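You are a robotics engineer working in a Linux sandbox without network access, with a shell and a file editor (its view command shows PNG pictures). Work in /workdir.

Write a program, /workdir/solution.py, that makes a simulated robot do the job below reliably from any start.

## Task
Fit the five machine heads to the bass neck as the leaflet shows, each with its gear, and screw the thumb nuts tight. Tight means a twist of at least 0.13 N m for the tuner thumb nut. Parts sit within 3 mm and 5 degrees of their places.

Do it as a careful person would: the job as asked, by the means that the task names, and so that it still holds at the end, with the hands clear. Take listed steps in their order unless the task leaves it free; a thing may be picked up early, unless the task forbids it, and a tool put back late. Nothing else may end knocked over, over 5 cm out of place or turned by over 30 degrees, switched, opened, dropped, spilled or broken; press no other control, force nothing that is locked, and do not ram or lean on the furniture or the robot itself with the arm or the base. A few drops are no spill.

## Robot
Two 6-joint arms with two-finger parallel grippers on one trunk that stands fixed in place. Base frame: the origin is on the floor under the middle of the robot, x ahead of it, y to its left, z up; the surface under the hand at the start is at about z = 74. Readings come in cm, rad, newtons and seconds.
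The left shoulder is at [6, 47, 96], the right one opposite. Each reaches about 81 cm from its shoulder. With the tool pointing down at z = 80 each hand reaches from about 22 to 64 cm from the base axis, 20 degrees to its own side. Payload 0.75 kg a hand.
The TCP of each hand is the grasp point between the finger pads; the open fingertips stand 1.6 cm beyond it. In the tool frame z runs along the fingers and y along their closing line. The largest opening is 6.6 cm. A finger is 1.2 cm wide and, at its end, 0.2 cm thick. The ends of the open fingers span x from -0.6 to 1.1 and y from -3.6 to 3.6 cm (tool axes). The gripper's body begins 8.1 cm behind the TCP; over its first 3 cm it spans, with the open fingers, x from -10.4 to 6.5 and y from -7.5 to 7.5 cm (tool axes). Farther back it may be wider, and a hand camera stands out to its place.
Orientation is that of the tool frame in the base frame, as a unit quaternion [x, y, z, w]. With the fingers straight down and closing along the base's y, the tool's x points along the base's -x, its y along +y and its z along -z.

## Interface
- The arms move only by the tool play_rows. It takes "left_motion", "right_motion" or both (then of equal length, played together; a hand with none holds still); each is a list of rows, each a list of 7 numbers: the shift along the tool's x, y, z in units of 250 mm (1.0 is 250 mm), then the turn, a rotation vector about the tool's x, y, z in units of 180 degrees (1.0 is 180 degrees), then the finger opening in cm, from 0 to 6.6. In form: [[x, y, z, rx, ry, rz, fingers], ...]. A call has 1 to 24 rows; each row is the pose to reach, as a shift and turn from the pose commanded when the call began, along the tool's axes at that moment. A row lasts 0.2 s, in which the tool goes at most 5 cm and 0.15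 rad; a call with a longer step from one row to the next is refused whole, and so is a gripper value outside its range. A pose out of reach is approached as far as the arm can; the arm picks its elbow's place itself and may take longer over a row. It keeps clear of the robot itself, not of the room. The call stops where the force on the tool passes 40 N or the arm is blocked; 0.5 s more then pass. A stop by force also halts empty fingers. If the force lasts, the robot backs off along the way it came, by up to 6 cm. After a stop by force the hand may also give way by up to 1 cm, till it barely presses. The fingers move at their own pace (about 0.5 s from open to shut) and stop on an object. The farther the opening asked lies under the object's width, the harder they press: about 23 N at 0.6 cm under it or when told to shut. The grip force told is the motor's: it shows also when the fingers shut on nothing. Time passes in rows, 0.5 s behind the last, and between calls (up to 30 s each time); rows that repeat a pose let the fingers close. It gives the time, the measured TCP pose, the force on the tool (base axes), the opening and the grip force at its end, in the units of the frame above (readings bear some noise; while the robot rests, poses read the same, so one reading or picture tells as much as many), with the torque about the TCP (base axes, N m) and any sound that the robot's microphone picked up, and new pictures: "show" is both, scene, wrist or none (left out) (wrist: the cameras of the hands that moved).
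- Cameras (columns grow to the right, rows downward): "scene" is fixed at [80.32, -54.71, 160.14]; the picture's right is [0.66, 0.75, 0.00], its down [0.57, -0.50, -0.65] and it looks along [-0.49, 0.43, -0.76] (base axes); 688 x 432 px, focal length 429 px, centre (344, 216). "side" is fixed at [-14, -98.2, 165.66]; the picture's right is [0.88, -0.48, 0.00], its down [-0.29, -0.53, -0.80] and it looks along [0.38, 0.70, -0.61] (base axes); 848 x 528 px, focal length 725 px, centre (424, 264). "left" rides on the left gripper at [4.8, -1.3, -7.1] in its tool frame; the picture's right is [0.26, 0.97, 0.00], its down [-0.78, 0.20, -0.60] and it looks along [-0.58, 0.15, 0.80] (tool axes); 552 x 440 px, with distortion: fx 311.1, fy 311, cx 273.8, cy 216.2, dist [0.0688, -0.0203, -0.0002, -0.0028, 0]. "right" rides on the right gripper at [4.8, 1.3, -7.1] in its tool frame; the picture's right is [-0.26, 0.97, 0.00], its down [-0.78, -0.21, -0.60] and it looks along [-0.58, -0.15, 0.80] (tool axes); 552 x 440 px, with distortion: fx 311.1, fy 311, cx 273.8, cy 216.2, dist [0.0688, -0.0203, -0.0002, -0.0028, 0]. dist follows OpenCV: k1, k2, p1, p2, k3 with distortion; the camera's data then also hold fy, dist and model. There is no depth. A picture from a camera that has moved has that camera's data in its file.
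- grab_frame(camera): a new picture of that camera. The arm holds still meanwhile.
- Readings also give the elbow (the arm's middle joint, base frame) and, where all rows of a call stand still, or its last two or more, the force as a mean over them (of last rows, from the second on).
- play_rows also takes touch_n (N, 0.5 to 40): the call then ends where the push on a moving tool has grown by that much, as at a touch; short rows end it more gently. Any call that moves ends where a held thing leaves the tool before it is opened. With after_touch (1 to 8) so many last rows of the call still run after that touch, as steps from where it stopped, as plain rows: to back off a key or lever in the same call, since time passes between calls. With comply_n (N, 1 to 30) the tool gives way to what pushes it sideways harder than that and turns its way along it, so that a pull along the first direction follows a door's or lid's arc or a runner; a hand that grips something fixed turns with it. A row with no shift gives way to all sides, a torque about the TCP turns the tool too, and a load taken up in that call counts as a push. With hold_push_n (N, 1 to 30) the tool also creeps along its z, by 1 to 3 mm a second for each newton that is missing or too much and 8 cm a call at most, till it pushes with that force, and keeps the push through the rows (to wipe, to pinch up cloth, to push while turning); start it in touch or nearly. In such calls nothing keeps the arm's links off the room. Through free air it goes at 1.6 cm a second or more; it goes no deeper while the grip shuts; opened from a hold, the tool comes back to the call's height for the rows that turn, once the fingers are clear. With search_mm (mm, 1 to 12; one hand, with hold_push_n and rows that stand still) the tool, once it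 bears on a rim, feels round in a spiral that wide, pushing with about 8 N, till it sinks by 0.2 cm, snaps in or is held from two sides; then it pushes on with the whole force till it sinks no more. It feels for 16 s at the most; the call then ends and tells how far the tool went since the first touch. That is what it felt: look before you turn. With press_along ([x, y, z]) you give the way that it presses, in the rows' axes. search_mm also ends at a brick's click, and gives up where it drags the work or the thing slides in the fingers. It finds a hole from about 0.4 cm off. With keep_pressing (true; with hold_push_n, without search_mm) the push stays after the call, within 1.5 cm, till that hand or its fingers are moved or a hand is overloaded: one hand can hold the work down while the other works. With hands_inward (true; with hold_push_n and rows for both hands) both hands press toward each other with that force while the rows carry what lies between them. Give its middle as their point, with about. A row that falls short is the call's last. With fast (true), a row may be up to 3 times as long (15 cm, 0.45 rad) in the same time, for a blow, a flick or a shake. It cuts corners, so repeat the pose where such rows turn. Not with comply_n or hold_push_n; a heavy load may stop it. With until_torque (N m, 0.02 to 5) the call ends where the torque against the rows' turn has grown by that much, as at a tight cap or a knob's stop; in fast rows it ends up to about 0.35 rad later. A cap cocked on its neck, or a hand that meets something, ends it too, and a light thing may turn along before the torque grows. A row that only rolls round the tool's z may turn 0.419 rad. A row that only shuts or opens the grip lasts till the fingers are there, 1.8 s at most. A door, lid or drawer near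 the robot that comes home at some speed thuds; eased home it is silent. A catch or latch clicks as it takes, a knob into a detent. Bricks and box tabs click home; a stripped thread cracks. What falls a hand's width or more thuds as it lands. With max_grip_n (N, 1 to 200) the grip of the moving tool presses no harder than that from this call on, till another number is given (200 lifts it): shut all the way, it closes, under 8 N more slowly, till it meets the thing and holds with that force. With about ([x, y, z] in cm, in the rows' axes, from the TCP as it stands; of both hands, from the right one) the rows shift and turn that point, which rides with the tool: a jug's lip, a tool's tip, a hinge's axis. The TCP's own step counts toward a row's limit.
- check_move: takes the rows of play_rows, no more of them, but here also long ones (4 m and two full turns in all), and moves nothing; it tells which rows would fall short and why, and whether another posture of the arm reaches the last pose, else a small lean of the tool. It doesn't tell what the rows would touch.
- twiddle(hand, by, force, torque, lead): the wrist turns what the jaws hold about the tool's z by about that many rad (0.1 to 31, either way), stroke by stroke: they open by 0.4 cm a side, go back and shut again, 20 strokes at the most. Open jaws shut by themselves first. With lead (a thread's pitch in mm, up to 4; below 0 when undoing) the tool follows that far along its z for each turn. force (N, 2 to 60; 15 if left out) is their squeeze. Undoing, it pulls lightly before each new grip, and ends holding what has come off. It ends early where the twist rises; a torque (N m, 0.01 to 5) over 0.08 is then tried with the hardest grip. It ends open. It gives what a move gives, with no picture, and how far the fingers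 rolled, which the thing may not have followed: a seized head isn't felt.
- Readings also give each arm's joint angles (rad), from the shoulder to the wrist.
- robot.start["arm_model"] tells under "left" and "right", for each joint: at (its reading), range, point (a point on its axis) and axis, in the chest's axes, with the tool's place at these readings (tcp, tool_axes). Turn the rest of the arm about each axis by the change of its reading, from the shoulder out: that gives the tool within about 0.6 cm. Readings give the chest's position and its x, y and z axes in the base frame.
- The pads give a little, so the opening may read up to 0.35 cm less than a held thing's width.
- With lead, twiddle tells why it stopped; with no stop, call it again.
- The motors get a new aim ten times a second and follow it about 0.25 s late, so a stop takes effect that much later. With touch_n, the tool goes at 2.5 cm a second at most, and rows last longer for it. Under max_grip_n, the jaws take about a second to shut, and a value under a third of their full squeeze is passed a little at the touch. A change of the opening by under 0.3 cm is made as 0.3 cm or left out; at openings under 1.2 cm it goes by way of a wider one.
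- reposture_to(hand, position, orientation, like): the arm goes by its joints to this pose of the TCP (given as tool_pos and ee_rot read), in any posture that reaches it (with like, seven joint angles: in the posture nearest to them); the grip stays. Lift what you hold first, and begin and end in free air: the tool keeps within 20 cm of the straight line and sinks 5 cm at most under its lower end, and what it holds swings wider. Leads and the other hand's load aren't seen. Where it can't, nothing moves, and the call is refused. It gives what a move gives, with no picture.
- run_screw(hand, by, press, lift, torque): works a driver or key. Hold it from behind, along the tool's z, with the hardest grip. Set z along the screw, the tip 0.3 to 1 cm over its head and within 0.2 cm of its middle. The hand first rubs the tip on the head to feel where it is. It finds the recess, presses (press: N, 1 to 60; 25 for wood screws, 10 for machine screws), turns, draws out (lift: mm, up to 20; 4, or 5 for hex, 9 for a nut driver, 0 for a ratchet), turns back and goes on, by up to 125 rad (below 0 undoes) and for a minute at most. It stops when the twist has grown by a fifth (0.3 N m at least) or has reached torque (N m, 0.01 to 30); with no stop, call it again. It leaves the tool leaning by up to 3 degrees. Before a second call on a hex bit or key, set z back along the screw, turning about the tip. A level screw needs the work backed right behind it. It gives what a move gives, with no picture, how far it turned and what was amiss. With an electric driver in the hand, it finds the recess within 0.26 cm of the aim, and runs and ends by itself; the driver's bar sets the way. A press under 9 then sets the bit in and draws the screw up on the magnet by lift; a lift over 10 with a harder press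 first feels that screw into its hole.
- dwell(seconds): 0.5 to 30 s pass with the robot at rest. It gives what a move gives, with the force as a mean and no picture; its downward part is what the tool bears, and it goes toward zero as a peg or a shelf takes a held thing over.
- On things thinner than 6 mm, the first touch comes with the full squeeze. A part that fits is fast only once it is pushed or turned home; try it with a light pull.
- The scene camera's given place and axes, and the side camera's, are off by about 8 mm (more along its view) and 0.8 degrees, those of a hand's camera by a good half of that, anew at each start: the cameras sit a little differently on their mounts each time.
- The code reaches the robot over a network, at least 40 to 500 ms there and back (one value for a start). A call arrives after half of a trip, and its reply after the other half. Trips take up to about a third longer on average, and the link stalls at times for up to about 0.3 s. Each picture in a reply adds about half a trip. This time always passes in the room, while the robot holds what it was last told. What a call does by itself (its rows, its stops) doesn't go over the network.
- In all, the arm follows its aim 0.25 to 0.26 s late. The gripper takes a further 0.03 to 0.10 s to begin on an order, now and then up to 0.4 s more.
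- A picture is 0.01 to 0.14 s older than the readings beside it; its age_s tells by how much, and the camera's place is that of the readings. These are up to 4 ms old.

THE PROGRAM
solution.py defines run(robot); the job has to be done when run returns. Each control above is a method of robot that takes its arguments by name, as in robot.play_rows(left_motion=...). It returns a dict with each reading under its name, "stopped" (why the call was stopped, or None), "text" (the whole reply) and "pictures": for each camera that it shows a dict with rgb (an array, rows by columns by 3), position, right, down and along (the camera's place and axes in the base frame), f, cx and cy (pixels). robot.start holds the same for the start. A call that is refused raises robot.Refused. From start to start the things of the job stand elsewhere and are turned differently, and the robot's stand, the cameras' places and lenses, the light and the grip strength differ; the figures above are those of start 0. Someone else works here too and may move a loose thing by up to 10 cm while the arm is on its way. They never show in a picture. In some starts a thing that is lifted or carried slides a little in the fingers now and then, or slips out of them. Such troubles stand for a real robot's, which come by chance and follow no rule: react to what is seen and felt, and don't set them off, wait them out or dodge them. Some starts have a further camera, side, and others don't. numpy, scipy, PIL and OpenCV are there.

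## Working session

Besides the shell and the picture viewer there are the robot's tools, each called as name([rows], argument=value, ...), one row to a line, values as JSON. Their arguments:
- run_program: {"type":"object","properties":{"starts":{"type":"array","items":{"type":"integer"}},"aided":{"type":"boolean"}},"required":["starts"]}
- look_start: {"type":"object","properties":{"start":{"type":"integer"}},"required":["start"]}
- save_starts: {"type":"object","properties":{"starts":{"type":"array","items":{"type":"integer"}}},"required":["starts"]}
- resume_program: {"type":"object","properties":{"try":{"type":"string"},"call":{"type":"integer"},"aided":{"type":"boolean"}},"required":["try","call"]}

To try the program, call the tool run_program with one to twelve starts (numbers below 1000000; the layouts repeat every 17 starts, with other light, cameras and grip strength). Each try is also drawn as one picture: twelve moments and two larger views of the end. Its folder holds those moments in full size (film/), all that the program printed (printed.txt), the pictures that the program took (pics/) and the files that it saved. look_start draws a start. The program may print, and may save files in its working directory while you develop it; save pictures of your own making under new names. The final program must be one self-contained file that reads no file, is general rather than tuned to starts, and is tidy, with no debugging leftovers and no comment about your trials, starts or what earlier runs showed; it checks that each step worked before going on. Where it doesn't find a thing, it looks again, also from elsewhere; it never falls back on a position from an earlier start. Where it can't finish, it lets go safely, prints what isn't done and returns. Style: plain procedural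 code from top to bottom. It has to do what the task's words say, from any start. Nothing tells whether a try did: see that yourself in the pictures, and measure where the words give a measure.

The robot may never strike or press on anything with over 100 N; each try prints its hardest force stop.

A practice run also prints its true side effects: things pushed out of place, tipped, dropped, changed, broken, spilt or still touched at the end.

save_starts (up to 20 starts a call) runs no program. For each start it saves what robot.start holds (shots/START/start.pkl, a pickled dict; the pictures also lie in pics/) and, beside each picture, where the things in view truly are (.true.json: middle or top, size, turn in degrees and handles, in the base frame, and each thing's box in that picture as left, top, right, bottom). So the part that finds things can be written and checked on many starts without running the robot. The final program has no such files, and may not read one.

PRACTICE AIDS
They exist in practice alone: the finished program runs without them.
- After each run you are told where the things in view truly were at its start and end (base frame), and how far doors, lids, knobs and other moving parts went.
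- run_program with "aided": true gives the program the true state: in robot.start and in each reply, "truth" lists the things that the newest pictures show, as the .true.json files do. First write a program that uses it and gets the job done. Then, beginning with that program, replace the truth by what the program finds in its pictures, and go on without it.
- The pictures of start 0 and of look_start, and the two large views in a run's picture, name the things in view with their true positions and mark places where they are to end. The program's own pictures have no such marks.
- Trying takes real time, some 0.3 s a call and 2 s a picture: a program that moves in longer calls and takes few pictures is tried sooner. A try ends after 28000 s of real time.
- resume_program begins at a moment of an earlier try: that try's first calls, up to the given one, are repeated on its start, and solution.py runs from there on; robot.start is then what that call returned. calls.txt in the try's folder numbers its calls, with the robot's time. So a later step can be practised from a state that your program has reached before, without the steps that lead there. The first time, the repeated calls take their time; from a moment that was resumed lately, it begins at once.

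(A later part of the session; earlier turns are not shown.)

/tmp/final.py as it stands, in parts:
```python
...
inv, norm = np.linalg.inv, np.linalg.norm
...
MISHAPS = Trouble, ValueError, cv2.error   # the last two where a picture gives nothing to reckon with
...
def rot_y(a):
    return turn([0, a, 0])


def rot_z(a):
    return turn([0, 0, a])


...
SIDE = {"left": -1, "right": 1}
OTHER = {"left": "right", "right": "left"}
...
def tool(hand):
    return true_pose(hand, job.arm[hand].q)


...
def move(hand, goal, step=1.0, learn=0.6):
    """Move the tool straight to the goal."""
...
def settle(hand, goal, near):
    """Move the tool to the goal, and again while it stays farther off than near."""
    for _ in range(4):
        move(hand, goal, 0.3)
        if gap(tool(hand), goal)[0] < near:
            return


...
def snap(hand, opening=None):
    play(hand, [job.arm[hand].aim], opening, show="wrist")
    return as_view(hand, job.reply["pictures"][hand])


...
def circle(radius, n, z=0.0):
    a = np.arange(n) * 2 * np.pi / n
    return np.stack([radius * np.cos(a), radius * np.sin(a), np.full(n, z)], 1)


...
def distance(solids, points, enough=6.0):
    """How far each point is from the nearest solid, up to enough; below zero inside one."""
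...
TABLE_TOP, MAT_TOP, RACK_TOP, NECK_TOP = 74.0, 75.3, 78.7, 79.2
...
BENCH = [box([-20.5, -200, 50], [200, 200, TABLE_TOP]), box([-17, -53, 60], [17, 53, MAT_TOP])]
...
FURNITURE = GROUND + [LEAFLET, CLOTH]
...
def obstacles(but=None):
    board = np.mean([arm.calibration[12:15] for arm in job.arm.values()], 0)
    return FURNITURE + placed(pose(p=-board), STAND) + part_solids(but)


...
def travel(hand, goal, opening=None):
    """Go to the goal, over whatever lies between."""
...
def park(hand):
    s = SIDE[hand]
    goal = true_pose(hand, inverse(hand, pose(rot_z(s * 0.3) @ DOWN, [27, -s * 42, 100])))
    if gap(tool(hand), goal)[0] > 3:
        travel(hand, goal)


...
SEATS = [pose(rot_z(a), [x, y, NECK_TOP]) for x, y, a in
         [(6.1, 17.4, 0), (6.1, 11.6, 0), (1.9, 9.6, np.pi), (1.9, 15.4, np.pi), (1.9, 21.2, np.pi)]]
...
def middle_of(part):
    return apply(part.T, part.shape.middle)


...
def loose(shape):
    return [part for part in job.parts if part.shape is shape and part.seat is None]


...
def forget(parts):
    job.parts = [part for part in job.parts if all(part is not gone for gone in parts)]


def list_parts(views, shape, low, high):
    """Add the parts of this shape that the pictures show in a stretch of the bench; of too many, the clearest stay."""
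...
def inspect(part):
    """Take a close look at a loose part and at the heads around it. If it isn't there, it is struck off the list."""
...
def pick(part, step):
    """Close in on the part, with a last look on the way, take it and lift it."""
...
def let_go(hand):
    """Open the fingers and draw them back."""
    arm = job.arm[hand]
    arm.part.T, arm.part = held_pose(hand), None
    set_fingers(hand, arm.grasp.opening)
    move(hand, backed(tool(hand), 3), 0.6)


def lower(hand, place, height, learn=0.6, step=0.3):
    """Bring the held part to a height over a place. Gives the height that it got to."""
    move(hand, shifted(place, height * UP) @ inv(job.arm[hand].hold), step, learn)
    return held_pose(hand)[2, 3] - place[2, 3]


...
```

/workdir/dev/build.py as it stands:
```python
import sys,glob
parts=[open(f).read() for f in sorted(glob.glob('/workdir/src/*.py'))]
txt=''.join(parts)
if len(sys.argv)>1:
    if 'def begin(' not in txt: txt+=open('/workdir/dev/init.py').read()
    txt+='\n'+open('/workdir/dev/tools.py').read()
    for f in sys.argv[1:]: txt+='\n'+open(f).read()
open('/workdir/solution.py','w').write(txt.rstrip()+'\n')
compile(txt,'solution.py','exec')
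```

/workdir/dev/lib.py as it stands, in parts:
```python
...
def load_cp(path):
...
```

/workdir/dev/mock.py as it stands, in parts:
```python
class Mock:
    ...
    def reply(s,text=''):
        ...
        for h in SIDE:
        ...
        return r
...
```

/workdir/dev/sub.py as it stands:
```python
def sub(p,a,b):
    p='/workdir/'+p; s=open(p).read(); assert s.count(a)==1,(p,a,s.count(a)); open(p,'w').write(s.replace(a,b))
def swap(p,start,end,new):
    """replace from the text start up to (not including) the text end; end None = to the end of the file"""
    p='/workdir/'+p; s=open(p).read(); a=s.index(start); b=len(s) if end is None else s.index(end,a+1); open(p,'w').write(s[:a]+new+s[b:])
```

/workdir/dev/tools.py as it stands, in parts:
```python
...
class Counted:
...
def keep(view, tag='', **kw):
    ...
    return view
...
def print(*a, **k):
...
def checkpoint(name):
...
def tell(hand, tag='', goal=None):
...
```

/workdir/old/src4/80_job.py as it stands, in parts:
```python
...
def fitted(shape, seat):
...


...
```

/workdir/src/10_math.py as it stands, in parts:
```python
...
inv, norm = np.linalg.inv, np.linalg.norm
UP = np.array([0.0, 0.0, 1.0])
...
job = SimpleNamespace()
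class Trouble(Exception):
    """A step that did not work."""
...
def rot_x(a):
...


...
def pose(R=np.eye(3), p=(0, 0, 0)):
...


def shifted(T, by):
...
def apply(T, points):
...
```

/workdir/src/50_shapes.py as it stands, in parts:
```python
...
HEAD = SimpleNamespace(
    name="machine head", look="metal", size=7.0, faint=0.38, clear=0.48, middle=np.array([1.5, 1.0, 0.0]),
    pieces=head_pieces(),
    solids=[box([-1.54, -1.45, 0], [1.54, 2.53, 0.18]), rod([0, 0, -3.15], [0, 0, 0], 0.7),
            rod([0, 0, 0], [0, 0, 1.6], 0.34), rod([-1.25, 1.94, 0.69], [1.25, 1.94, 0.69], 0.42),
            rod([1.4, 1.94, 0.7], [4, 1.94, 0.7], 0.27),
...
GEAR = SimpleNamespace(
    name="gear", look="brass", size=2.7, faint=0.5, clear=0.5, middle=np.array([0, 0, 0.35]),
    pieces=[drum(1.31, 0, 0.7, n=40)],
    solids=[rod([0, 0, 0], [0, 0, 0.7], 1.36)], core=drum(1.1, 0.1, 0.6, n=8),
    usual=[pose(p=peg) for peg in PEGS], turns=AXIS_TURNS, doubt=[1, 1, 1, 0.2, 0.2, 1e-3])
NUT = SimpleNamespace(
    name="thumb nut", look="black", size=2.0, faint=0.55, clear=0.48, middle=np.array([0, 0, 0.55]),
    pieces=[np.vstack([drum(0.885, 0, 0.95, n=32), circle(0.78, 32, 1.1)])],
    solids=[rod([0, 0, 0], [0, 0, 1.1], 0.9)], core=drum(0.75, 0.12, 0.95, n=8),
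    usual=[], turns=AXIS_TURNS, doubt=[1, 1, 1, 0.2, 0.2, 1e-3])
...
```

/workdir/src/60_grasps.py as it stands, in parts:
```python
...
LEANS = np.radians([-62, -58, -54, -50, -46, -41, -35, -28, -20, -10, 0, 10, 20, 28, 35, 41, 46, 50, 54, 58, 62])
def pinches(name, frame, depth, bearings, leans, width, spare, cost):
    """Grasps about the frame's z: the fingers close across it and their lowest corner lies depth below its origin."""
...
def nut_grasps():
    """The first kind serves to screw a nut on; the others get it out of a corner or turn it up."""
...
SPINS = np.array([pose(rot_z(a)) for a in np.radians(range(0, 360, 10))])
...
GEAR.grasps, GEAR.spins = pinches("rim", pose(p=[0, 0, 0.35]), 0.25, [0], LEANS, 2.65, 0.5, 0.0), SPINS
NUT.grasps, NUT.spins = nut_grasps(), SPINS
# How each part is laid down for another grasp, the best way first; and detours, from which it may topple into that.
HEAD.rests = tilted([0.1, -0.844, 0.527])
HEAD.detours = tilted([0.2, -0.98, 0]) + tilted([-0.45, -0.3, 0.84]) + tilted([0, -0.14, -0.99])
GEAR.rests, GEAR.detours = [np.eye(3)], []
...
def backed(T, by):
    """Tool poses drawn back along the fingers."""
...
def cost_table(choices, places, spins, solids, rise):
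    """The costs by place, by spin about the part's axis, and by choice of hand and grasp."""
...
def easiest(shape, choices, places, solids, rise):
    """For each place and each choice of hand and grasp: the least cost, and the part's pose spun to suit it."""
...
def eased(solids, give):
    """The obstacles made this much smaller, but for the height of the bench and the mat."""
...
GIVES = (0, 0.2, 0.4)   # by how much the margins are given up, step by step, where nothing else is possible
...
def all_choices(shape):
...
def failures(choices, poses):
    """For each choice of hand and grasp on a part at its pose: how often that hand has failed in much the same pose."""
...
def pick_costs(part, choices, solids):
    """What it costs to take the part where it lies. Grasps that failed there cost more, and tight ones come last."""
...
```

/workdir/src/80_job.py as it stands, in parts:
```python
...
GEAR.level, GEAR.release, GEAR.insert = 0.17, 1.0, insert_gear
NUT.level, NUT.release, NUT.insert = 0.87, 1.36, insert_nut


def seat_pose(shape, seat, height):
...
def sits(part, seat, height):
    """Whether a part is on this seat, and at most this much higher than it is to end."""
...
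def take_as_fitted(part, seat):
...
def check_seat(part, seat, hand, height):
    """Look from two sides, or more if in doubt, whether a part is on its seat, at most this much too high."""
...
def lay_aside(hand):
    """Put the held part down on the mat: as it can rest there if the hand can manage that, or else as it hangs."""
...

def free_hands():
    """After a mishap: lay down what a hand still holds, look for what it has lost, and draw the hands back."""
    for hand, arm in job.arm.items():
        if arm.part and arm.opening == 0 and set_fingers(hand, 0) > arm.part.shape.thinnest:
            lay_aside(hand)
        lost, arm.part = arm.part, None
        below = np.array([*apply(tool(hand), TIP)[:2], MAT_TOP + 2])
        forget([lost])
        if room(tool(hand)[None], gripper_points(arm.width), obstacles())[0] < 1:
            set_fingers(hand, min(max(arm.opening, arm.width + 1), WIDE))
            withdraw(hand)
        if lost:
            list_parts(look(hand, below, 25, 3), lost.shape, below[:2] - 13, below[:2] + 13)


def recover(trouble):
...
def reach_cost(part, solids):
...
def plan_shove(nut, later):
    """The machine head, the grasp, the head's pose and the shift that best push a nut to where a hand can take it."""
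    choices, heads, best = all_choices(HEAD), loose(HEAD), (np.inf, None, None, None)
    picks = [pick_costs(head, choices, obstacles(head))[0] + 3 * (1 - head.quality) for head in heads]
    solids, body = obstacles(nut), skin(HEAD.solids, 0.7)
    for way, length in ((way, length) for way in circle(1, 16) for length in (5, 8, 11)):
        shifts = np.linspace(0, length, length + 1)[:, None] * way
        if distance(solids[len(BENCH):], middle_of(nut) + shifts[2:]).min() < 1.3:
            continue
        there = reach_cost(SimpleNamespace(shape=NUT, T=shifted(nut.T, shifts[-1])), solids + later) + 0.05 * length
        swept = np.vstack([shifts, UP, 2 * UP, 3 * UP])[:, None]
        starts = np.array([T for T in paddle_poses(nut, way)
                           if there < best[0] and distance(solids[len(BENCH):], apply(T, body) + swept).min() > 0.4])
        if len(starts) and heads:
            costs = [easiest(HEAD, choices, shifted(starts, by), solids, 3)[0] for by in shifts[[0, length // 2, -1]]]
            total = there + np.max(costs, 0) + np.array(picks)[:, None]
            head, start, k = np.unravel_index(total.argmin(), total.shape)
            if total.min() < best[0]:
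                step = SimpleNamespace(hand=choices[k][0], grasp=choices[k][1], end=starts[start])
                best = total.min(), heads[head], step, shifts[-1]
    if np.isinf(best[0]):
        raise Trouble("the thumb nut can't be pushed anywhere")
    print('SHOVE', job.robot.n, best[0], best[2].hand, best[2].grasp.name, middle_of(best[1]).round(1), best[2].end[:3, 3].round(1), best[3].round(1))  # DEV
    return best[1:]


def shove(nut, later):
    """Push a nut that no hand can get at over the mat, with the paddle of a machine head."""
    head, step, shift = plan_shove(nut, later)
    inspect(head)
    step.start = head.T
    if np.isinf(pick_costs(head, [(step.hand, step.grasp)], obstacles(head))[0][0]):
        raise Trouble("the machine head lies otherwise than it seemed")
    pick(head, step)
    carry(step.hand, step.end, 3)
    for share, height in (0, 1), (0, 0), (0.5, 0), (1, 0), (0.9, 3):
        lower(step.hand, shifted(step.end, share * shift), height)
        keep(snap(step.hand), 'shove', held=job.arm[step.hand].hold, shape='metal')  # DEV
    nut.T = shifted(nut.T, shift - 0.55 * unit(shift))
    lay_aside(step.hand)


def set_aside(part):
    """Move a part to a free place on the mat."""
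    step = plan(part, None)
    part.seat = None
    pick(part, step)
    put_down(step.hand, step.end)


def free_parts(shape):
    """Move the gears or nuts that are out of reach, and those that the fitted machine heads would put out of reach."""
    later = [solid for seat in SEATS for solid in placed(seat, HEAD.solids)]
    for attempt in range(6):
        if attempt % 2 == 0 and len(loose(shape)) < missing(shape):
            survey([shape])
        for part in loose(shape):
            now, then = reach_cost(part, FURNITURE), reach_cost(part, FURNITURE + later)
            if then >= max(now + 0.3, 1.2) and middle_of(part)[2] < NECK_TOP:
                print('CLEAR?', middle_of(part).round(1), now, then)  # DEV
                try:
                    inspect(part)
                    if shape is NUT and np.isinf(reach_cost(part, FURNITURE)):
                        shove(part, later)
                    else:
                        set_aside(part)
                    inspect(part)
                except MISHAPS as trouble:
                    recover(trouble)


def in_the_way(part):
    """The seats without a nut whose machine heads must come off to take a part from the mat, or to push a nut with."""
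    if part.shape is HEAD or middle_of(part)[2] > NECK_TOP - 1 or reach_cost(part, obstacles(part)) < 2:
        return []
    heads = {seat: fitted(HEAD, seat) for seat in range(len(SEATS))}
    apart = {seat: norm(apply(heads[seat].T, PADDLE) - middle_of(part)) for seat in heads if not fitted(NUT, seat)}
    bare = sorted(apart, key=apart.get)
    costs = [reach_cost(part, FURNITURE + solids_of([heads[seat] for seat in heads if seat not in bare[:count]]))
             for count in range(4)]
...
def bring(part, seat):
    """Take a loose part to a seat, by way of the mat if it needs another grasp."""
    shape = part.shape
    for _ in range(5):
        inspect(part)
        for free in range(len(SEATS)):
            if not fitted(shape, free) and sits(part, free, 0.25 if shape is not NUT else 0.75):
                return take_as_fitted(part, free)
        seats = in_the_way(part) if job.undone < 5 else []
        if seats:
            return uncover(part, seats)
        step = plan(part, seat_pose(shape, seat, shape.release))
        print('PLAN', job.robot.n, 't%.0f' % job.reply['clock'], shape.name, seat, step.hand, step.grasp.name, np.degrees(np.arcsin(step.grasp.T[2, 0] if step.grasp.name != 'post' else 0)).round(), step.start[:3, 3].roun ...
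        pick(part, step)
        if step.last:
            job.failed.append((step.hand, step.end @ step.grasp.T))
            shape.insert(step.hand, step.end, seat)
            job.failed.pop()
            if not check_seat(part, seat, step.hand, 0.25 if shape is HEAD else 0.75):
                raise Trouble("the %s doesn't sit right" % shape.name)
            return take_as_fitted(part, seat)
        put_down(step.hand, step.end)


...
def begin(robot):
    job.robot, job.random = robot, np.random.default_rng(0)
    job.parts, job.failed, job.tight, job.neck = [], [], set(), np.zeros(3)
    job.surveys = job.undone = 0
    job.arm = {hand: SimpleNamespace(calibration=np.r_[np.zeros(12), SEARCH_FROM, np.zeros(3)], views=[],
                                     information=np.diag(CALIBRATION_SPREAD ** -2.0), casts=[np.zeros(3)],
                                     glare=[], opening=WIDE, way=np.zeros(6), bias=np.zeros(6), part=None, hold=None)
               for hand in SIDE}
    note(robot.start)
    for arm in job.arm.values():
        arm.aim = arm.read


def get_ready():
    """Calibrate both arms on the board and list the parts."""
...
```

```bash
cd /workdir && cat dev/tools.py; cat dev/t_zone.py; cat exp/e27.py; sed -n 1,60p src/50_shapes.py | grep -n "NUT\|PADDLE" ; grep -n "NUT" src/50_shapes.py; sed -n 1,45p src/70_screw.py; python3 - <<'E'
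import cv2
a=[cv2.imread('/workdir/runs/059_start302/pics/%s'%f) for f in __import__('os').listdir('/workdir/runs/059_start302/pics') if f.endswith('png') and f.split('_')[0] in('1435','1437','1439')]
import numpy as np
cv2.imwrite('/workdir/v/c.png',np.hstack(a))
E
```

```text
# ---- development helpers
import pickle as _pk, time as _time, os as _os
np.set_printoptions(suppress=True, precision=3, linewidth=200)
class Counted:
    def __init__(self, robot, n=0):
        self.r, self.n, self.start, self.Refused = robot, n, robot.start, robot.Refused
    def __getattr__(self, name):
        f = getattr(self.r, name)
        def g(**kw):
            self.n += 1
            r = f(**kw)
            if r.get('stopped') or 'out of reach' in r['text']:
                print('  !', self.n, name, ' | '.join(l for l in r['text'].split('\n') if not any(l.startswith(p) for p in ('clock','left_','right_','chest')))[:300])
            return r
        return g
LOG = []
def keep(view, tag='', **kw):
    small = SimpleNamespace(**{**vars(view), 'maps': {}, 'rgb': cv2.imencode('.jpg', view.rgb, [1, 95, cv2.IMWRITE_JPEG_SAMPLING_FACTOR, cv2.IMWRITE_JPEG_SAMPLING_FACTOR_444])[1]})
    LOG.append(dict(tag=tag, view=small, parts=[(p.shape.look, p.T, p.seat) for p in job.parts], C=camera(view), n=job.robot.n, tools={h: tool(h) for h in SIDE}, q={h: job.arm[h].q for h in SIDE},
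                    widths={h: job.arm[h].width for h in SIDE}, **kw))
    return view
def _strip():
    for a in job.arm.values():
        for v in a.views: v.maps = {}
    for e in LOG:
        if 'view' in e: e['view'].maps = {}
_out = open('out.txt', 'w')
_print = print
def print(*a, **k):
    _print(*a, **k, file=_out); _out.flush()
    if a and str(a[0]).startswith(('Giving', 'Not done', 'All five', 'While')): _print(*a)
class _P(_pk.Pickler):
    def persistent_id(s, o):
        for sh in (HEAD, GEAR, NUT):
            if o is sh: return sh.look
class _U(_pk.Unpickler):
    def persistent_load(s, i): return dict(metal=HEAD, brass=GEAR, black=NUT)[i]
def save():
    _strip()
    arms = {h: SimpleNamespace(**{**vars(a), 'part': None}) for h, a in job.arm.items()}
    _pk.dump(dict(log=LOG, arm=arms), open('log.pkl', 'wb'))
def checkpoint(name):
    _strip()
    d = {k: v for k, v in vars(job).items() if k not in ('robot', 'reply')}
    with open('cp_%s.pkl' % name, 'wb') as f: _P(f).dump(dict(job=d, n=job.robot.n))
    print('checkpoint', name, 'call', job.robot.n, 'clock', job.reply['clock'])
def restore(robot, path):
    d = _U(open(path, 'rb')).load()
    vars(job).update(d['job'])
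    job.robot = Counted(robot, d['n'])
    for p in job.parts: p.shape = dict(metal=HEAD, brass=GEAR, black=NUT)[p.shape.look]
    note(robot.start)
    for p in job.parts: vars(p).setdefault('flats', 0); vars(p).setdefault('firm', 0); vars(p).setdefault('worked', [])
    vars(job).setdefault('undone', 0)
    if not hasattr(job, 'neck'): job.neck, job.tight = np.zeros(3), set()
def guarded(f):
    import traceback
    def run(robot):
        try: f(robot)
        except Exception as e:
            print(traceback.format_exc()); _print('FAILED', repr(e))
        finally: save()
    return run
def tell(hand, tag='', goal=None):
    a = job.arm[hand]; T = tool(hand)
    s = '' if goal is None else ' miss %s %s' % ((T[:3, 3] - goal[:3, 3]).round(2), np.degrees(turn_of(T[:3, :3] @ goal[:3, :3].T)).round(1))
    print('%d t%.0f %s %s at %s F %s M %s w %.2f g %.0f%s %s' % (job.robot.n, job.reply['clock'], hand[0], tag, T[:3, 3].round(2), a.force, a.moment, a.width, job.reply[hand + '_grip_force'], s, job.reply['stopped'] or ''))
def said():
    t=job.reply['text']; return ' | '.join(l for l in t.split('\n') if not any(l.startswith(p) for p in ('clock','left_','right_','chest','left joints','right joints')))
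exec(open('/workdir/dev/lib.py').read())
if 'zone' in sys.argv:
    load_cp('050_start17/cp_brass.pkl'); forget(loose(NUT))
    for y in np.arange(4.5,25,1.5):
        print('%4.1f'%y,' '.join('%4.1f'%reach_cost(SimpleNamespace(shape=NUT,T=pose(p=[x,y,75.3])),obstacles()) for x in (-6,-5,-4,-3,-2,-1,0,8,9,10,11,12,13,14)))
for run in ('050_start63','050_start24','050_start17'):
  for seat,cp in enumerate(['brass','nut0','nut1','nut2','nut3']):
    load_cp('%s/cp_%s.pkl'%(run,cp)); ch=all_choices(NUT)
    c,P,h=strokes(ch,seat_pose(NUT,seat,NUT.release),obstacles()); k=c.argmin()
    print(run,seat,ch[k][0],np.degrees(np.arcsin(ch[k][1].T[2,0])).round(),c[k].round(2),h[k].round(2),np.isfinite(c).sum())
_to_do=to_do
def to_do(): return [s for s in _to_do() if s[0] is not NUT or s[1]<1]
@guarded
def run(robot):
    restore(robot,'/workdir/runs/050_start17/cp_brass.pkl')
    assemble()
    print('END', job.robot.n, job.reply['clock'])
7:PADDLE = np.array([5.35, 1.94, 0.69])
21:    return [plate, post, shoulder_, stud, pin, worm, *bearings, shaft, paddle + PADDLE]
35:                    [[0, 0, 1.1]], corners((-1, 0, 1, 2.2, 3.2), [1.94], [0.7]), circle(1.15, 8) + PADDLE, PADDLE]),
45:NUT = SimpleNamespace(
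45:NUT = SimpleNamespace(


# ---------------------------------------------------------------- screwing a thumb nut

FLAT = np.pi / 4      # a nut has eight flats and settles between the fingers on a pair of them
RUN = 42              # flats by which a nut surely runs free from the tip of the stud
GRIP_LEVEL = 1.05     # the fingers work as on a nut this far over the headstock
PRESS = 0.15          # and aim this much lower while they turn it
TIGHT = 0.13          # the twist, in N m, from which a nut counts as tight


def swing(hand, midway, grasp, angle, height=0.0, opening=None, learn=0.0):
    """Turn the hand about the upright axis of a nut, to an angle from midway."""
    now = turn_of(inv(midway) @ tool(hand) @ inv(grasp.T))[2]
    angles = np.linspace(now, angle, int(abs(angle - now) / 0.135) + 2)[1:]
    poses = np.array([shifted(midway, height * UP) @ pose(rot_z(a)) for a in angles]) @ grasp.T
    follow(hand, joints_for(hand, poses), opening, learn)


def stroke(hand, midway, grasp, half, steps, grip=True):
    """Go back with open fingers, grip the nut and turn it on by steps. Gives the twist and the opening after each."""
    arm, felt = job.arm[hand], []
    swing(hand, midway, grasp, half, 0, grasp.opening, 0.5)
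    for angle in np.linspace(half, -half, steps + 1)[1:]:
        swing(hand, midway, grasp, angle, -PRESS * grip, 0 if grip else None)
        felt.append((arm.moment[2], arm.width))
        aside = (tool(hand) @ inv(grasp.T) - midway)[:3, 3]
        print('   stroke %d %s a %.2f Mz %.2f w %.2f g %.0f F %s at %s %s' % (job.robot.n, 'grip' if grip else 'idle', angle, arm.moment[2], arm.width, job.reply[hand + '_grip_force'], arm.force, aside.round(2), said()[:200] if 'heard' in said() or 'crack' in said() else ''))  # DEV
        if arm.width < 1.2:
            raise Trouble("the thumb nut isn't between the fingers")
        if norm(aside[:2]) > 0.4 or grip and aside[2] > 0.2:
            break
    return np.array(felt).T


def insert_nut(hand, place, seat):
    """Set the nut on the tip of the stud, turn it back until its thread can take, and give it a first turn."""
    arm, grasp, nut = job.arm[hand], job.arm[hand].grasp, job.arm[hand].part
    half = strokes([(hand, grasp)], place, obstacles())[2][0]
    place = over_stud(hand, place, seat)
    beside = shifted(place, 0.55 * tool(hand)[:3, 1] * [1, 1, 0])
    rim = touch_down(hand, beside, 0.14, 0.14)
    if comes_off(hand, seat):
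        feel_in(hand, place, seat, rim, 0.085)
    midway, as_held = pose(place[:3, :3], held_pose(hand)[:3, 3]), actual_grasp(hand)
```

View /workdir/v/c.png

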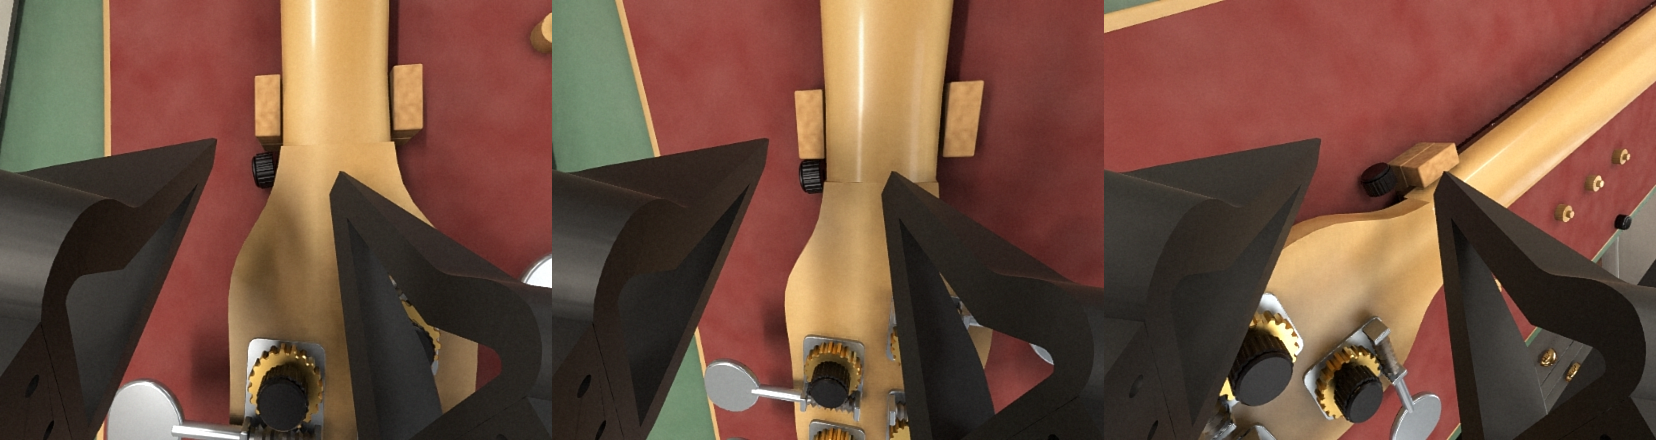

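```bash
cd /workdir && cat > /tmp/ed.py <<'E'
import sys; sys.path.insert(0,'/workdir/dev')
from sub import sub
sub('src/60_grasps.py','''NUT.grasps, NUT.spins = nut_grasps(), SPINS
''','''NUT.grasps, NUT.spins = nut_grasps(), SPINS
TOUCHES = [touch for spin in SPINS[::2] for tilt in (-0.3, 0, 0.3)   # shut fingertips on a level top
           for touch in pinches("touch", spin @ pose(rot_x(tilt)), 0, [0], LEANS[::2], 0, 0, abs(tilt))]
''')
sub('src/80_job.py','''        if lost:
            list_parts(''','''        if lost and not fell_on_seat(lost, hand, below):
            list_parts(''')
sub('src/80_job.py','''def free_hands():
''','''def fell_on_seat(part, hand, below):
    """Whether a part that was lost over a free seat has dropped onto it. If so, it counts as fitted there."""
    seat = min(range(len(SEATS)), key=lambda k: norm((SEATS[k][:3, 3] - below)[:2]))
    free = not fitted(part.shape, seat) and (part.shape is HEAD or fitted(HEAD, seat))
    if free and norm((SEATS[seat][:3, 3] - below)[:2]) < 2.5 and check_seat(part, seat, hand, part.shape.proud):
        job.parts.append(part)
        take_as_fitted(part, seat)
        return True
    return False


def free_hands():
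''')
sub('src/80_job.py','''NUT.level, NUT.release, NUT.insert = 0.87, 1.36, insert_nut
''','''NUT.level, NUT.release, NUT.insert = 0.87, 1.36, insert_nut
HEAD.proud, GEAR.proud, NUT.proud = 0.25, 0.25, 0.75   # how much higher a part may be that is found on a seat
''')
sub('src/80_job.py','sits(part, free, 0.25 if shape is not NUT else 0.75)','sits(part, free, shape.proud)')
sub('src/80_job.py','''    if np.isinf(best[0]):
        raise Trouble("the thumb nut can't be pushed anywhere")
    print('SHOVE', job.robot.n, best[0], best[2].hand, best[2].grasp.name, middle_of(best[1]).round(1), best[2].end[:3, 3].round(1), best[3].round(1))  # DEV
''','''    if best[1]: print('SHOVE', job.robot.n, best[0], best[2].hand, best[2].grasp.name, middle_of(best[1]).round(1), best[2].end[:3, 3].round(1), best[3].round(1))  # DEV
''')
sub('src/80_job.py','''    """Push a nut that no hand can get at over the mat, with the paddle of a machine head."""
    head, step, shift = plan_shove(nut, later)
''','''    """Push a nut that no hand can get at over the mat, with the paddle of a machine head. False if there is no way."""
    head, step, shift = plan_shove(nut, later)
    if head is None:
        return False
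''')
sub('src/80_job.py','''    lay_aside(step.hand)


def set_aside''','''    lay_aside(step.hand)
    return True


def plan_drag(part, later):
    """The hand, its pose with the fingertips on the part's top, and the shift that best get the part into the open."""
    solids, middle = obstacles(part), middle_of(part)
    top = pose(p=[*middle[:2], apply(part.T, np.vstack(part.shape.pieces))[:, 2].max()])
    for give in GIVES:
        choices, best = [(hand, touch) for hand in SIDE for touch in TOUCHES], (np.inf, None, None, None)
        costs = cost_table(choices, top[None], SPINS[:1], eased(solids, give), 1)[0, 0]
        choices = [choice for choice, cost in zip(choices, costs) if np.isfinite(cost)]
        for way in circle(1, 16) if choices else []:
            shifts = np.arange(5)[:, None] * way
            clear = distance(solids[len(BENCH):], middle + shifts, 3.0)
            if clear.min() > min(clear[0] - 0.05, part.shape.size / 2) and distance(BENCH, middle + shifts[-1]) < 1:
                places = np.array([shifted(top, by) for by in shifts])
                costs = cost_table(choices, places, SPINS[:1], eased(solids, give), 1).max((0, 1))
                there = reach_cost(SimpleNamespace(shape=part.shape, T=shifted(part.T, shifts[-1])), solids + later)
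                costs += 0.7 * failures(choices, len(choices) * [top]) + min(there, 8) - clear[1:3].sum()
                if costs.min() < best[0]:
                    best = costs.min(), choices[costs.argmin()][0], top @ choices[costs.argmin()][1].T, shifts[-1]
        if np.isfinite(best[0]):
            print('DRAG', job.robot.n, give, round(best[0], 2), best[1], 'from', middle.round(2), 'axis', part.T[:3, 2].round(1), 'fingers', best[2][:3, 2].round(2), 'by', best[3].round(1))  # DEV
            break
    return best[1:]


def drag(part, later):
    """Draw a gear or nut out of a corner with the shut fingertips pressed on its top. False if there is no way."""
    hand, touch, shift = plan_drag(part, later)
    if hand is None:
        return False
    job.drags += 1
    job.failed.append((hand, touch))
    park(OTHER[hand])
    travel(hand, backed(touch, 3), 0)
    move(hand, backed(touch, 1), 0.5)
    settle(hand, shifted(touch, 0.4 * UP), 0.15)
    for goal in shifted(touch, -0.3 * UP), shifted(touch, shift - 0.3 * UP), shifted(touch, shift + UP):
        move(hand, goal, 0.3, 0)
        tell(hand, 'drag', goal); keep(snap(hand), 'drag')  # DEV
    move(hand, backed(tool(hand), 2), 0.6)
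    part.T = shifted(part.T, shift)
    return True


def set_aside''')
sub('src/80_job.py','''                    if shape is NUT and np.isinf(reach_cost(part, FURNITURE)):
                        shove(part, later)
                    else:
                        set_aside(part)
''','''                    stuck = np.isinf(reach_cost(part, FURNITURE))
                    if not (stuck and (shape is NUT and shove(part, later) or drag(part, later))):
                        set_aside(part)
''')
sub('src/80_job.py','''        seats = in_the_way(part) if''','''        if shape is not HEAD and job.drags < 8 and np.isinf(reach_cost(part, obstacles(part))) and drag(part, []):
            continue
        seats = in_the_way(part) if''')
sub('src/80_job.py','job.surveys = job.undone = 0','job.surveys = job.undone = job.drags = 0')
E
python3 /tmp/ed.py; sed -i "s/vars(job).setdefault('undone', 0)/vars(job).setdefault('undone', 0); vars(job).setdefault('drags', 0)/" dev/tools.py; cat dev/lib.py; sed -n 38,56p src/50_shapes.py; grep -n "def shifted" -A8 src/10_math.py; grep -n "def circle" -A5 src/*.py
```

```text
LOG=[]
import sys,glob,pickle,time; sys.path.insert(0,'/workdir/dev')
for _f in sorted(glob.glob('/workdir/'+__import__('os').environ.get('SRC','src')+'/*.py')): exec(compile(open(_f).read(),_f,'exec'))
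if 'begin' not in globals(): exec(open('/workdir/dev/init.py').read())
from sheet import sheet
from plot import plot
np.set_printoptions(suppress=True,precision=3,linewidth=200)
exec(open('/workdir/dev/rect.py').read())
exec(open('/workdir/dev/mock.py').read())
import json
def truth(st):
    """things in the board frame, from the saved start of the same layout"""
    T={}
    for f in glob.glob('/workdir/shots/%d/pics/*.true.json'%(st%17)):
        for t in json.load(open(f))['things']: T[(t['name'],tuple(t['centre']))]=t
    B=[(43.1,-17.5),(43.1,-12.5),(48.1,-17.5),(48.1,-22.5),(48.1,-7.5),(38.1,-12.5),(48.1,-17.5),(53.1,-12.5),(48.1,-17.5),(48.1,-12.5),(48.1,-7.5),(48.1,-17.5),(58.1,-17.5),(43.1,-2.5),(48.1,-12.5),(48.1,-17.5),(43.1,-7.5)][st%17]
    out={'machine head':[],'tuner gear':[],'tuner thumb nut':[]}
    for (n,c),t in T.items():
        if n in out: out[n].append((np.array(c)-[*B,0],t['tilt'],t['yaw']))
    return dict(metal=out['machine head'],brass=out['tuner gear'],black=out['tuner thumb nut']),B

def load(run):
    d=pickle.load(open(sorted(glob.glob('/workdir/runs/%s*/log.pkl'%run),key=len)[0],'rb')); job.arm=d['arm']; job.parts=[]
    for e in d['log']:
        if 'view' in e and e['view'].rgb.ndim<3: e['view'].rgb=cv2.imdecode(e['view'].rgb,1)
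    return d['log']
SH={'metal':HEAD,'brass':GEAR,'black':NUT}
class _U(pickle.Unpickler):
    def persistent_load(s, i): return SH[i]
def load_cp(path):
    vars(job).update(_U(open(glob.glob('/workdir/runs/'+path)[0],'rb')).load()['job'])
def pic_views(run,lo=1,hi=9999):
    out=[]
    for f in sorted(glob.glob('/workdir/runs/%s/pics/*.json'%run)):
        b=f.split('/')[-1][:-5]
        if 'true' in b: continue
        n,h=b.split('_')[:2]
        if h not in SIDE or not lo<=int(n)<=hi: continue
        j=json.load(open(f)); j=j.get('camera',j)
        C=pose(Rotation.from_matrix(np.stack([j[k] for k in ('right','down','along')],1)).as_matrix(),j['position'])
        q=inverse(h,C@inv(MOUNT[h])); rgb=cv2.imread(f[:-5]+'.png')[...,::-1].copy()
        out.append(SimpleNamespace(n=int(n),hand=h,q=q,width=6.6,K=np.array([[j['f'],0,j['cx']],[0,j['fy'],j['cy']],[0,0,1]]),dist=np.array(j['dist'],float),rgb=rgb,maps={},gains=np.ones(3,np.float32),other=(np.array([0.,0,1.5,0,1.5,0]),6.6)))
    return out
def survey_views(run):
    d=_U(open("/workdir/runs/%s/cp_over.pkl"%run,"rb")).load(); vars(job).update(d["job"])
    V=[e['view'] for e in load(run) if e['tag']=='survey'][:12]; vars(job).update(d["job"])
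    if V: return V
    return survey_views_old(run)
def survey_views_old(run,count=12,upto=None):
    """the last pictures before the first checkpoint, with that checkpoint loaded"""
    d=_U(open('/workdir/runs/%s/cp_over.pkl'%run,'rb')).load(); vars(job).update(d['job'])
    V=pic_views(run,1,140); k=[i for i in range(1,len(V)) if V[i].hand=='left' and V[i-1].hand=='right'][0]
    nr=sum(nearer_hand(np.array([x,y,76.3]))=='right' for x,y in [(-10, 4), (-10, -12), (-10, -28), (10, -28), (10, -12), (10, 4),(10, 21), (-10, 20)])
    V=V[k-nr:k-nr+12]
    for v in V:
        v.gains=np.exp(-np.median(job.arm[v.hand].casts[-15:],0)).astype(np.float32)
        s=SIDE[OTHER[v.hand]]; v.other=(inverse(OTHER[v.hand],pose(rot_z(s*0.3)@DOWN,[27,-s*42,100])),6.6)
    return V
def marked(v,t,sc=0.7):
    im=v.rgb.copy()
    for k,col in (('metal',(0,255,255)),('brass',(255,0,255)),('black',(0,255,0))):
        for p,_,_ in t[k]:
            l=apply(inv(camera(v)),p)
            if l[2]>3: cv2.circle(im,tuple(project(v,l).astype(int).tolist()),22,col,1)
    return cv2.resize(im,None,fx=sc,fy=sc,interpolation=cv2.INTER_AREA)
AXIS_TURNS = np.array([np.eye(3)] + [rot_z(a) @ rot_y(tilt)
                                     for tilt in (0.5, 1.0, np.pi / 2) for a in np.arange(12) * np.pi / 6])
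GEAR = SimpleNamespace(
    name="gear", look="brass", size=2.7, faint=0.5, clear=0.5, middle=np.array([0, 0, 0.35]),
    pieces=[drum(1.31, 0, 0.7, n=40)],
    solids=[rod([0, 0, 0], [0, 0, 0.7], 1.36)], core=drum(1.1, 0.1, 0.6, n=8),
    usual=[pose(p=peg) for peg in PEGS], turns=AXIS_TURNS, doubt=[1, 1, 1, 0.2, 0.2, 1e-3])
NUT = SimpleNamespace(
    name="thumb nut", look="black", size=2.0, faint=0.55, clear=0.48, middle=np.array([0, 0, 0.55]),
    pieces=[np.vstack([drum(0.885, 0, 0.95, n=32), circle(0.78, 32, 1.1)])],
    solids=[rod([0, 0, 0], [0, 0, 1.1], 0.9)], core=drum(0.75, 0.12, 0.95, n=8),
    usual=[], turns=AXIS_TURNS, doubt=[1, 1, 1, 0.2, 0.2, 1e-3])
# Colour differences count in full at an edge; brightness, which highlights spoil, counts a little.
EDGE_COLOURS = {"metal": np.float32([[1, -0.5, 0.08], [-1, -0.5, 0.08], [0, 0.95, 0.05]]),
                "brass": np.float32([[0.3, -0.5, 0.1], [-0.3, -0.5, 0.1], [0, 1.0, 0.05]]),
                "black": np.float32([[0.6, 0, 0], [0, 0.6, 0], [0, 0, 0.4]])}


def hull_mask(view, hulls):
64:def shifted(T, by):
65-    return pose(p=by) @ T
66-
67-
68-def turned(T, vector, about):
69-    R = turn(vector)
70-    return pose(R, about - R @ about) @ T
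71-
72-
src/30_camera.py:79:def circle(radius, n, z=0.0):
src/30_camera.py-80-    a = np.arange(n) * 2 * np.pi / n
src/30_camera.py-81-    return np.stack([radius * np.cos(a), radius * np.sin(a), np.full(n, z)], 1)
src/30_camera.py-82-
src/30_camera.py-83-
```

```bash
cd /workdir && cat > /tmp/ed.py <<'E'
import sys; sys.path.insert(0,'/workdir/dev')
from sub import sub
sub('src/80_job.py','''            if clear.min() > min(clear[0] - 0.05, part.shape.size / 2) and distance(BENCH, middle + shifts[-1]) < 1:
''','''            level = np.ptp(distance(BENCH, middle + shifts)) < 0.1 and middle[2] < NECK_TOP - 1
            if level and clear.min() > min(clear[0] - 0.05, part.shape.size / 2):
''')
E
python3 /tmp/ed.py; ls runs/05*/cp_black0_0.pkl runs/05*/cp_brass.pkl 2>/dev/null | tr '\n' ' '; cat > dev/t_drag.py <<'E'
exec(open('/workdir/dev/lib.py').read())
load_cp('050_start17/cp_brass.pkl'); forget(loose(NUT)); job.failed=[]; job.robot=SimpleNamespace(n=0)
B0={h:a.calibration[12:15].copy() for h,a in job.arm.items()}
print(B0)
lie=lambda x,y,a: (lambda R: pose(R,np.array([x,y,76.17])-R@NUT.middle))(rot_z(a)@rot_y(np.pi/2))
for dx,dy in eval(sys.argv[1]):
  for h,a in job.arm.items(): a.calibration[12:15]=B0[h]+[dx,dy,0]
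  print('BOARD',dx,dy)
  for name,T in [('corner lying',lie(7.5,2.6,0)),('corner up',pose(p=[7.5,2.6,75.3])),('corner up deep',pose(p=[6.9,2.6,75.3])),('neck up',pose(p=[7.0,-4,75.3])),('edge up',pose(p=[8.9,10,75.3])),('edge lying',lie(9,10,np.pi/2)),('near corner',lie(0.6,2.6,0)),('near edge',pose(p=[-1.2,12.5,75.3]))]:
    p=SimpleNamespace(shape=NUT,T=T,seat=None); t=time.time()
    c=reach_cost(p,obstacles()),reach_cost(p,FURNITURE)
    print(name,np.round(c,1),end=' ')
    if np.isinf(c[0]): r=plan_drag(p,[]); print('   ->',r[0],'%.1fs'%(time.time()-t))
    else: print()
E
(python3 dev/t_drag.py "[(0,15),(0,0)]" > /tmp/a.txt & python3 dev/t_drag.py "[(5,0),(15,0)]" > /tmp/b.txt; wait); cat /tmp/a.txt /tmp/b.txt
```

```text
runs/050_start17/cp_brass.pkl runs/050_start18/cp_brass.pkl runs/050_start19/cp_brass.pkl runs/050_start20/cp_brass.pkl runs/050_start21/cp_brass.pkl runs/050_start24/cp_brass.pkl runs/050_start25/cp_brass.pkl runs/050_start30/cp_brass.pkl runs/050_start31/cp_brass.pkl runs/050_start32/cp_brass.pkl runs/050_start33/cp_brass.pkl runs/050_start63/cp_brass.pkl runs/052_start17/cp_black0_0.pkl runs/053_start17/cp_black0_0.pkl runs/054_start17/cp_black0_0.pkl runs/055_start102/cp_black0_0.pkl runs/055_start103/cp_black0_0.pkl runs/055_start105/cp_black0_0.pkl runs/055_start106/cp_black0_0.pkl runs/055_start107/cp_black0_0.pkl runs/055_start108/cp_black0_0.pkl runs/055_start109/cp_black0_0.pkl runs/055_start111/cp_black0_0.pkl runs/055_start112/cp_black0_0.pkl runs/055_start113/cp_black0_0.pkl runs/055_start114/cp_black0_0.pkl runs/055_start115/cp_black0_0.pkl runs/058_start233/cp_black0_0.pkl runs/058_start250/cp_black0_0.pkl runs/058_start267/cp_black0_0.pkl runs/058_start284/cp_black0_0.pkl {'left': array([ 42.942, -17.445,  -0.086]), 'right': array([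 43.652, -17.603,   0.006])}
BOARD 0 15
corner lying [inf inf] DRAG 0 0.2 -1.76 right from [ 7.5   2.6  76.17] axis [1. 0. 0.] fingers [ 0.23  0.38 -0.9 ] by [3.7 1.5 0. ]
   -> right 2.2s
corner up [inf inf]    -> None 6.1s
corner up deep [inf inf]    -> None 1.3s
neck up [inf inf] DRAG 0 0.2 -2.55 right from [ 7.   -4.   75.85] axis [0. 0. 1.] fingers [-0.06  0.34 -0.94] by [ 1.5 -3.7  0. ]
   -> right 5.7s
edge up [inf inf]    -> None 1.2s
edge lying [inf inf]    -> None 0.8s
near corner [inf 2.9] DRAG 0 0 -3.77 right from [ 0.6   2.6  76.17] axis [1. 0. 0.] fingers [ 0.32  0.12 -0.94] by [-3.7  1.5  0. ]
   -> right 3.1s
near edge [inf 1.1]    -> None 1.5s
BOARD 0 0
corner lying [inf inf] DRAG 0 0 -2.93 right from [ 7.5   2.6  76.17] axis [1. 0. 0.] fingers [ 0.    0.3  -0.96] by [2.8 2.8 0. ]
   -> right 1.9s
corner up [inf inf] DRAG 0 0.4 -3.24 right from [ 7.5   2.6  75.85] axis [0. 0. 1.] fingers [ 0.  0. -1.] by [2.8 2.8 0. ]
   -> right 12.1s
corner up deep [inf inf]    -> None 6.4s
neck up [inf inf] DRAG 0 0.2 -2.84 right from [ 7.   -4.   75.85] axis [0. 0. 1.] fingers [-0.06  0.34 -0.94] by [ 1.5 -3.7  0. ]
   -> right 5.9s
edge up [inf inf]    -> None 0.9s
edge lying [inf inf]    -> None 0.7s
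near corner [inf 2.8] DRAG 0 0 -3.77 right from [ 0.6   2.6  76.17] axis [1. 0. 0.] fingers [ 0.32  0.12 -0.94] by [-3.7  1.5  0. ]
   -> right 2.3s
near edge [inf 1.1]    -> None 0.9s
{'left': array([ 42.942, -17.445,  -0.086]), 'right': array([ 43.652, -17.603,   0.006])}
BOARD 5 0
corner lying [inf inf] DRAG 0 0 -2.11 right from [ 7.5   2.6  76.17] axis [1. 0. 0.] fingers [ 0.    0.3  -0.96] by [2.8 2.8 0. ]
   -> right 1.6s
corner up [inf inf] DRAG 0 0.4 -2.38 right from [ 7.5   2.6  75.85] axis [0. 0. 1.] fingers [ 0.17  0.3  -0.94] by [2.8 2.8 0. ]
   -> right 9.3s
corner up deep [inf inf]    -> None 6.2s
neck up [inf inf] DRAG 0 0.2 -2.84 right from [ 7.   -4.   75.85] axis [0. 0. 1.] fingers [-0.06  0.34 -0.94] by [ 1.5 -3.7  0. ]
   -> right 6.2s
edge up [inf inf]    -> None 0.7s
edge lying [inf inf]    -> None 0.6s
near corner [inf 2.8] DRAG 0 0 -3.77 right from [ 0.6   2.6  76.17] axis [1. 0. 0.] fingers [ 0.32  0.12 -0.94] by [-3.7  1.5  0. ]
   -> right 2.2s
near edge [inf 1.1]    -> None 0.9s
BOARD 15 0
corner lying [inf inf]    -> None 1.6s
corner up [inf inf]    -> None 0.6s
corner up deep [inf inf]    -> None 0.5s
neck up [inf inf]    -> None 0.6s
edge up [inf inf]    -> None 0.4s
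edge lying [inf inf]    -> None 0.3s
near corner [inf 2.8] DRAG 0 0 -3.52 right from [ 0.6   2.6  76.17] axis [1. 0. 0.] fingers [ 0.32  0.12 -0.94] by [-3.7  1.5  0. ]
   -> right 1.6s
near edge [inf 1.2]    -> None 0.6s
```

```bash
cd /workdir && python3 - <<'E'
s=open('src/80_job.py').read()
a=s.index('def plan_drag'); b=s.index('def drag(')
s=s[:a]+'''def open_ways(part, solids):
    """The directions in which a part can slide over the bench, each with the room that it gains by that."""
    for way in circle(1, 16):
        path = middle_of(part) + np.arange(5)[:, None] * way
        clear = distance(solids[len(BENCH):], path, 3.0)
        level = np.ptp(distance(BENCH, path)) < 0.1 and path[0, 2] < NECK_TOP - 1
        if level and clear.min() > min(clear[0] - 0.05, part.shape.size / 2):
            yield way, clear[1:3].sum()


def plan_drag(part, later):
    """The hand, its pose with the fingertips on the part's top, and the shift that best get the part into the open."""
    solids, best = obstacles(part), (np.inf, None, None, None)
    top = pose(p=[*middle_of(part)[:2], apply(part.T, np.vstack(part.shape.pieces))[:, 2].max()])
    ahead = 0.22 * part.shape.size * (abs(part.T[2, 2]) > 0.9)
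    for give in GIVES:
        for way, gain in open_ways(part, solids):
            places = np.array([shifted(top, (ahead + length) * way) for length in range(5)])
            choices = [(hand, touch) for hand in SIDE for touch in TOUCHES]
            possible = np.isfinite(cost_table(choices, places[:1], SPINS[:1], eased(solids, give), 1)[0, 0])
            choices = [choices[k] for k in np.flatnonzero(possible)]
            if choices:
                there = reach_cost(SimpleNamespace(shape=part.shape, T=shifted(part.T, 4 * way)), solids + later)
                costs = cost_table(choices, places, SPINS[:1], eased(solids, give), 1).max((0, 1))
                costs += 0.7 * failures(choices, len(choices) * [top]) + min(there, 8) - gain
                if costs.min() < best[0]:
                    hand, touch = choices[costs.argmin()]
                    best = costs.min(), hand, places[0] @ touch.T, 4 * way
        if np.isfinite(best[0]):
            print('DRAG', job.robot.n, give, round(best[0], 2), best[1], 'from', middle_of(part).round(2), 'axis', part.T[:3, 2].round(1), 'fingers', best[2][:3, 2].round(2), 'by', best[3].round(1))  # DEV
            break
    return best[1:]


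'''+s[b:]
open('src/80_job.py','w').write(s)
E
cat > exp/e28.py <<'E'
SPOTS_ = {0: (7.7, 2.9), 1: (7.5, -4.0), 2: (7.8, 2.8), 3: (7.4, -5.0), 4: (0.3, 2.7), 5: (7.6, 2.7)}
@guarded
def run(robot):
    begin(Counted(robot))
    get_ready()
    checkpoint('over')
    k = int(abs(robot.start['right_tool_pos'][0]) * 100) % 2
    for (x, y), rest in [((7.65, 2.65), rot_y(np.pi / 2) if k else np.eye(3)), ((7.3, -4.5), np.eye(3))]:
        try:
            nut = min([p for p in loose(NUT) if p.tries == 0], key=lambda p: reach_cost(p, obstacles(p)))
            nut.tries = 1
            inspect(nut)
            choices = all_choices(NUT)
            first = pick_costs(nut, choices, obstacles(nut))
            for R in (rest, np.eye(3)):
                for z in np.arange(76.4, 80, 0.3):
                    place = pose(R, np.array([x, y, z]) - R @ NUT.middle)
                    costs, poses = easiest(NUT, choices, place[None], eased(obstacles(nut), 0.2), 1)
                    total = costs[0] + first[0]
                    if np.isfinite(total).any(): break
                if np.isfinite(total).any(): break
            j = total.argmin()
            step = SimpleNamespace(hand=choices[j][0], grasp=choices[j][1], start=first[1][j], end=poses[0, j])
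            print('DROP', z, step.grasp.name, step.hand)
            pick(nut, step)
            travel(step.hand, shifted(step.end, 3 * UP) @ inv(job.arm[step.hand].hold))
            lower(step.hand, step.end, 0.5); lower(step.hand, step.end, 0)
            let_go(step.hand)
            nut.T = pose(p=[x, y, MAT_TOP])
        except MISHAPS as trouble:
            recover(trouble); continue
        for _ in range(6):
            try:
                nut = min(loose(NUT), key=lambda p: norm(middle_of(p) - [x, y, 76]))
                inspect(nut)
                c = reach_cost(nut, obstacles(nut))
                print('NUT AT', middle_of(nut).round(2), nut.T[:3, 2].round(1), 'q', nut.quality, 'cost', c)
                if np.isfinite(c):
                    set_aside(nut); nut.tries = 1; print('FREED'); break
                if not drag(nut, []):
                    print('NO WAY'); nut.tries = 1; break
            except MISHAPS as trouble:
                recover(trouble)
    print('END', job.robot.n, job.reply['clock'])
E
python3 dev/build.py exp/e28.py; (python3 dev/t_drag.py "[(0,15)]" > /tmp/a.txt & python3 dev/t_drag.py "[(5,0)]" > /tmp/b.txt; wait); cat /tmp/a.txt /tmp/b.txt
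```

```text
{'left': array([ 42.942, -17.445,  -0.086]), 'right': array([ 43.652, -17.603,   0.006])}
BOARD 0 15
corner lying [inf inf] DRAG 0 0.2 -1.76 right from [ 7.5   2.6  76.17] axis [1. 0. 0.] fingers [ 0.23  0.38 -0.9 ] by [3.7 1.5 0. ]
   -> right 3.0s
corner up [inf inf]    -> None 9.0s
corner up deep [inf inf]    -> None 4.0s
neck up [inf inf] DRAG 0 0.4 -3.82 right from [ 7.   -4.   75.85] axis [0. 0. 1.] fingers [ 0.06  0.34 -0.94] by [ 2.8 -2.8  0. ]
   -> right 6.7s
edge up [inf inf]    -> None 2.6s
edge lying [inf inf]    -> None 2.3s
near corner [inf 2.9] DRAG 0 0 -3.77 right from [ 0.6   2.6  76.17] axis [1. 0. 0.] fingers [ 0.32  0.12 -0.94] by [-3.7  1.5  0. ]
   -> right 2.9s
near edge [inf 1.1]    -> None 3.2s
{'left': array([ 42.942, -17.445,  -0.086]), 'right': array([ 43.652, -17.603,   0.006])}
BOARD 5 0
corner lying [inf inf] DRAG 0 0 -2.11 right from [ 7.5   2.6  76.17] axis [1. 0. 0.] fingers [ 0.    0.3  -0.96] by [2.8 2.8 0. ]
   -> right 1.8s
corner up [inf inf] DRAG 0 0.2 4.44 right from [ 7.5   2.6  75.85] axis [0. 0. 1.] fingers [ 0.06  0.34 -0.94] by [1.5 3.7 0. ]
   -> right 4.6s
corner up deep [inf inf]    -> None 4.5s
neck up [inf inf] DRAG 0 0.4 -4.46 right from [ 7.   -4.   75.85] axis [0. 0. 1.] fingers [ 0.21 -0.39 -0.9 ] by [ 3.7 -1.5  0. ]
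   -> right 8.0s
edge up [inf inf]    -> None 2.0s
edge lying [inf inf]    -> None 2.1s
near corner [inf 2.8] DRAG 0 0 -3.77 right from [ 0.6   2.6  76.17] axis [1. 0. 0.] fingers [ 0.32  0.12 -0.94] by [-3.7  1.5  0. ]
   -> right 2.5s
near edge [inf 1.1]    -> None 2.4s
```

```bash
cd /workdir && sed -i 's/ + min(there, 8) - gain/ + there - gain/' src/80_job.py && python3 dev/build.py exp/e28.py
```

```text
(no output)
```

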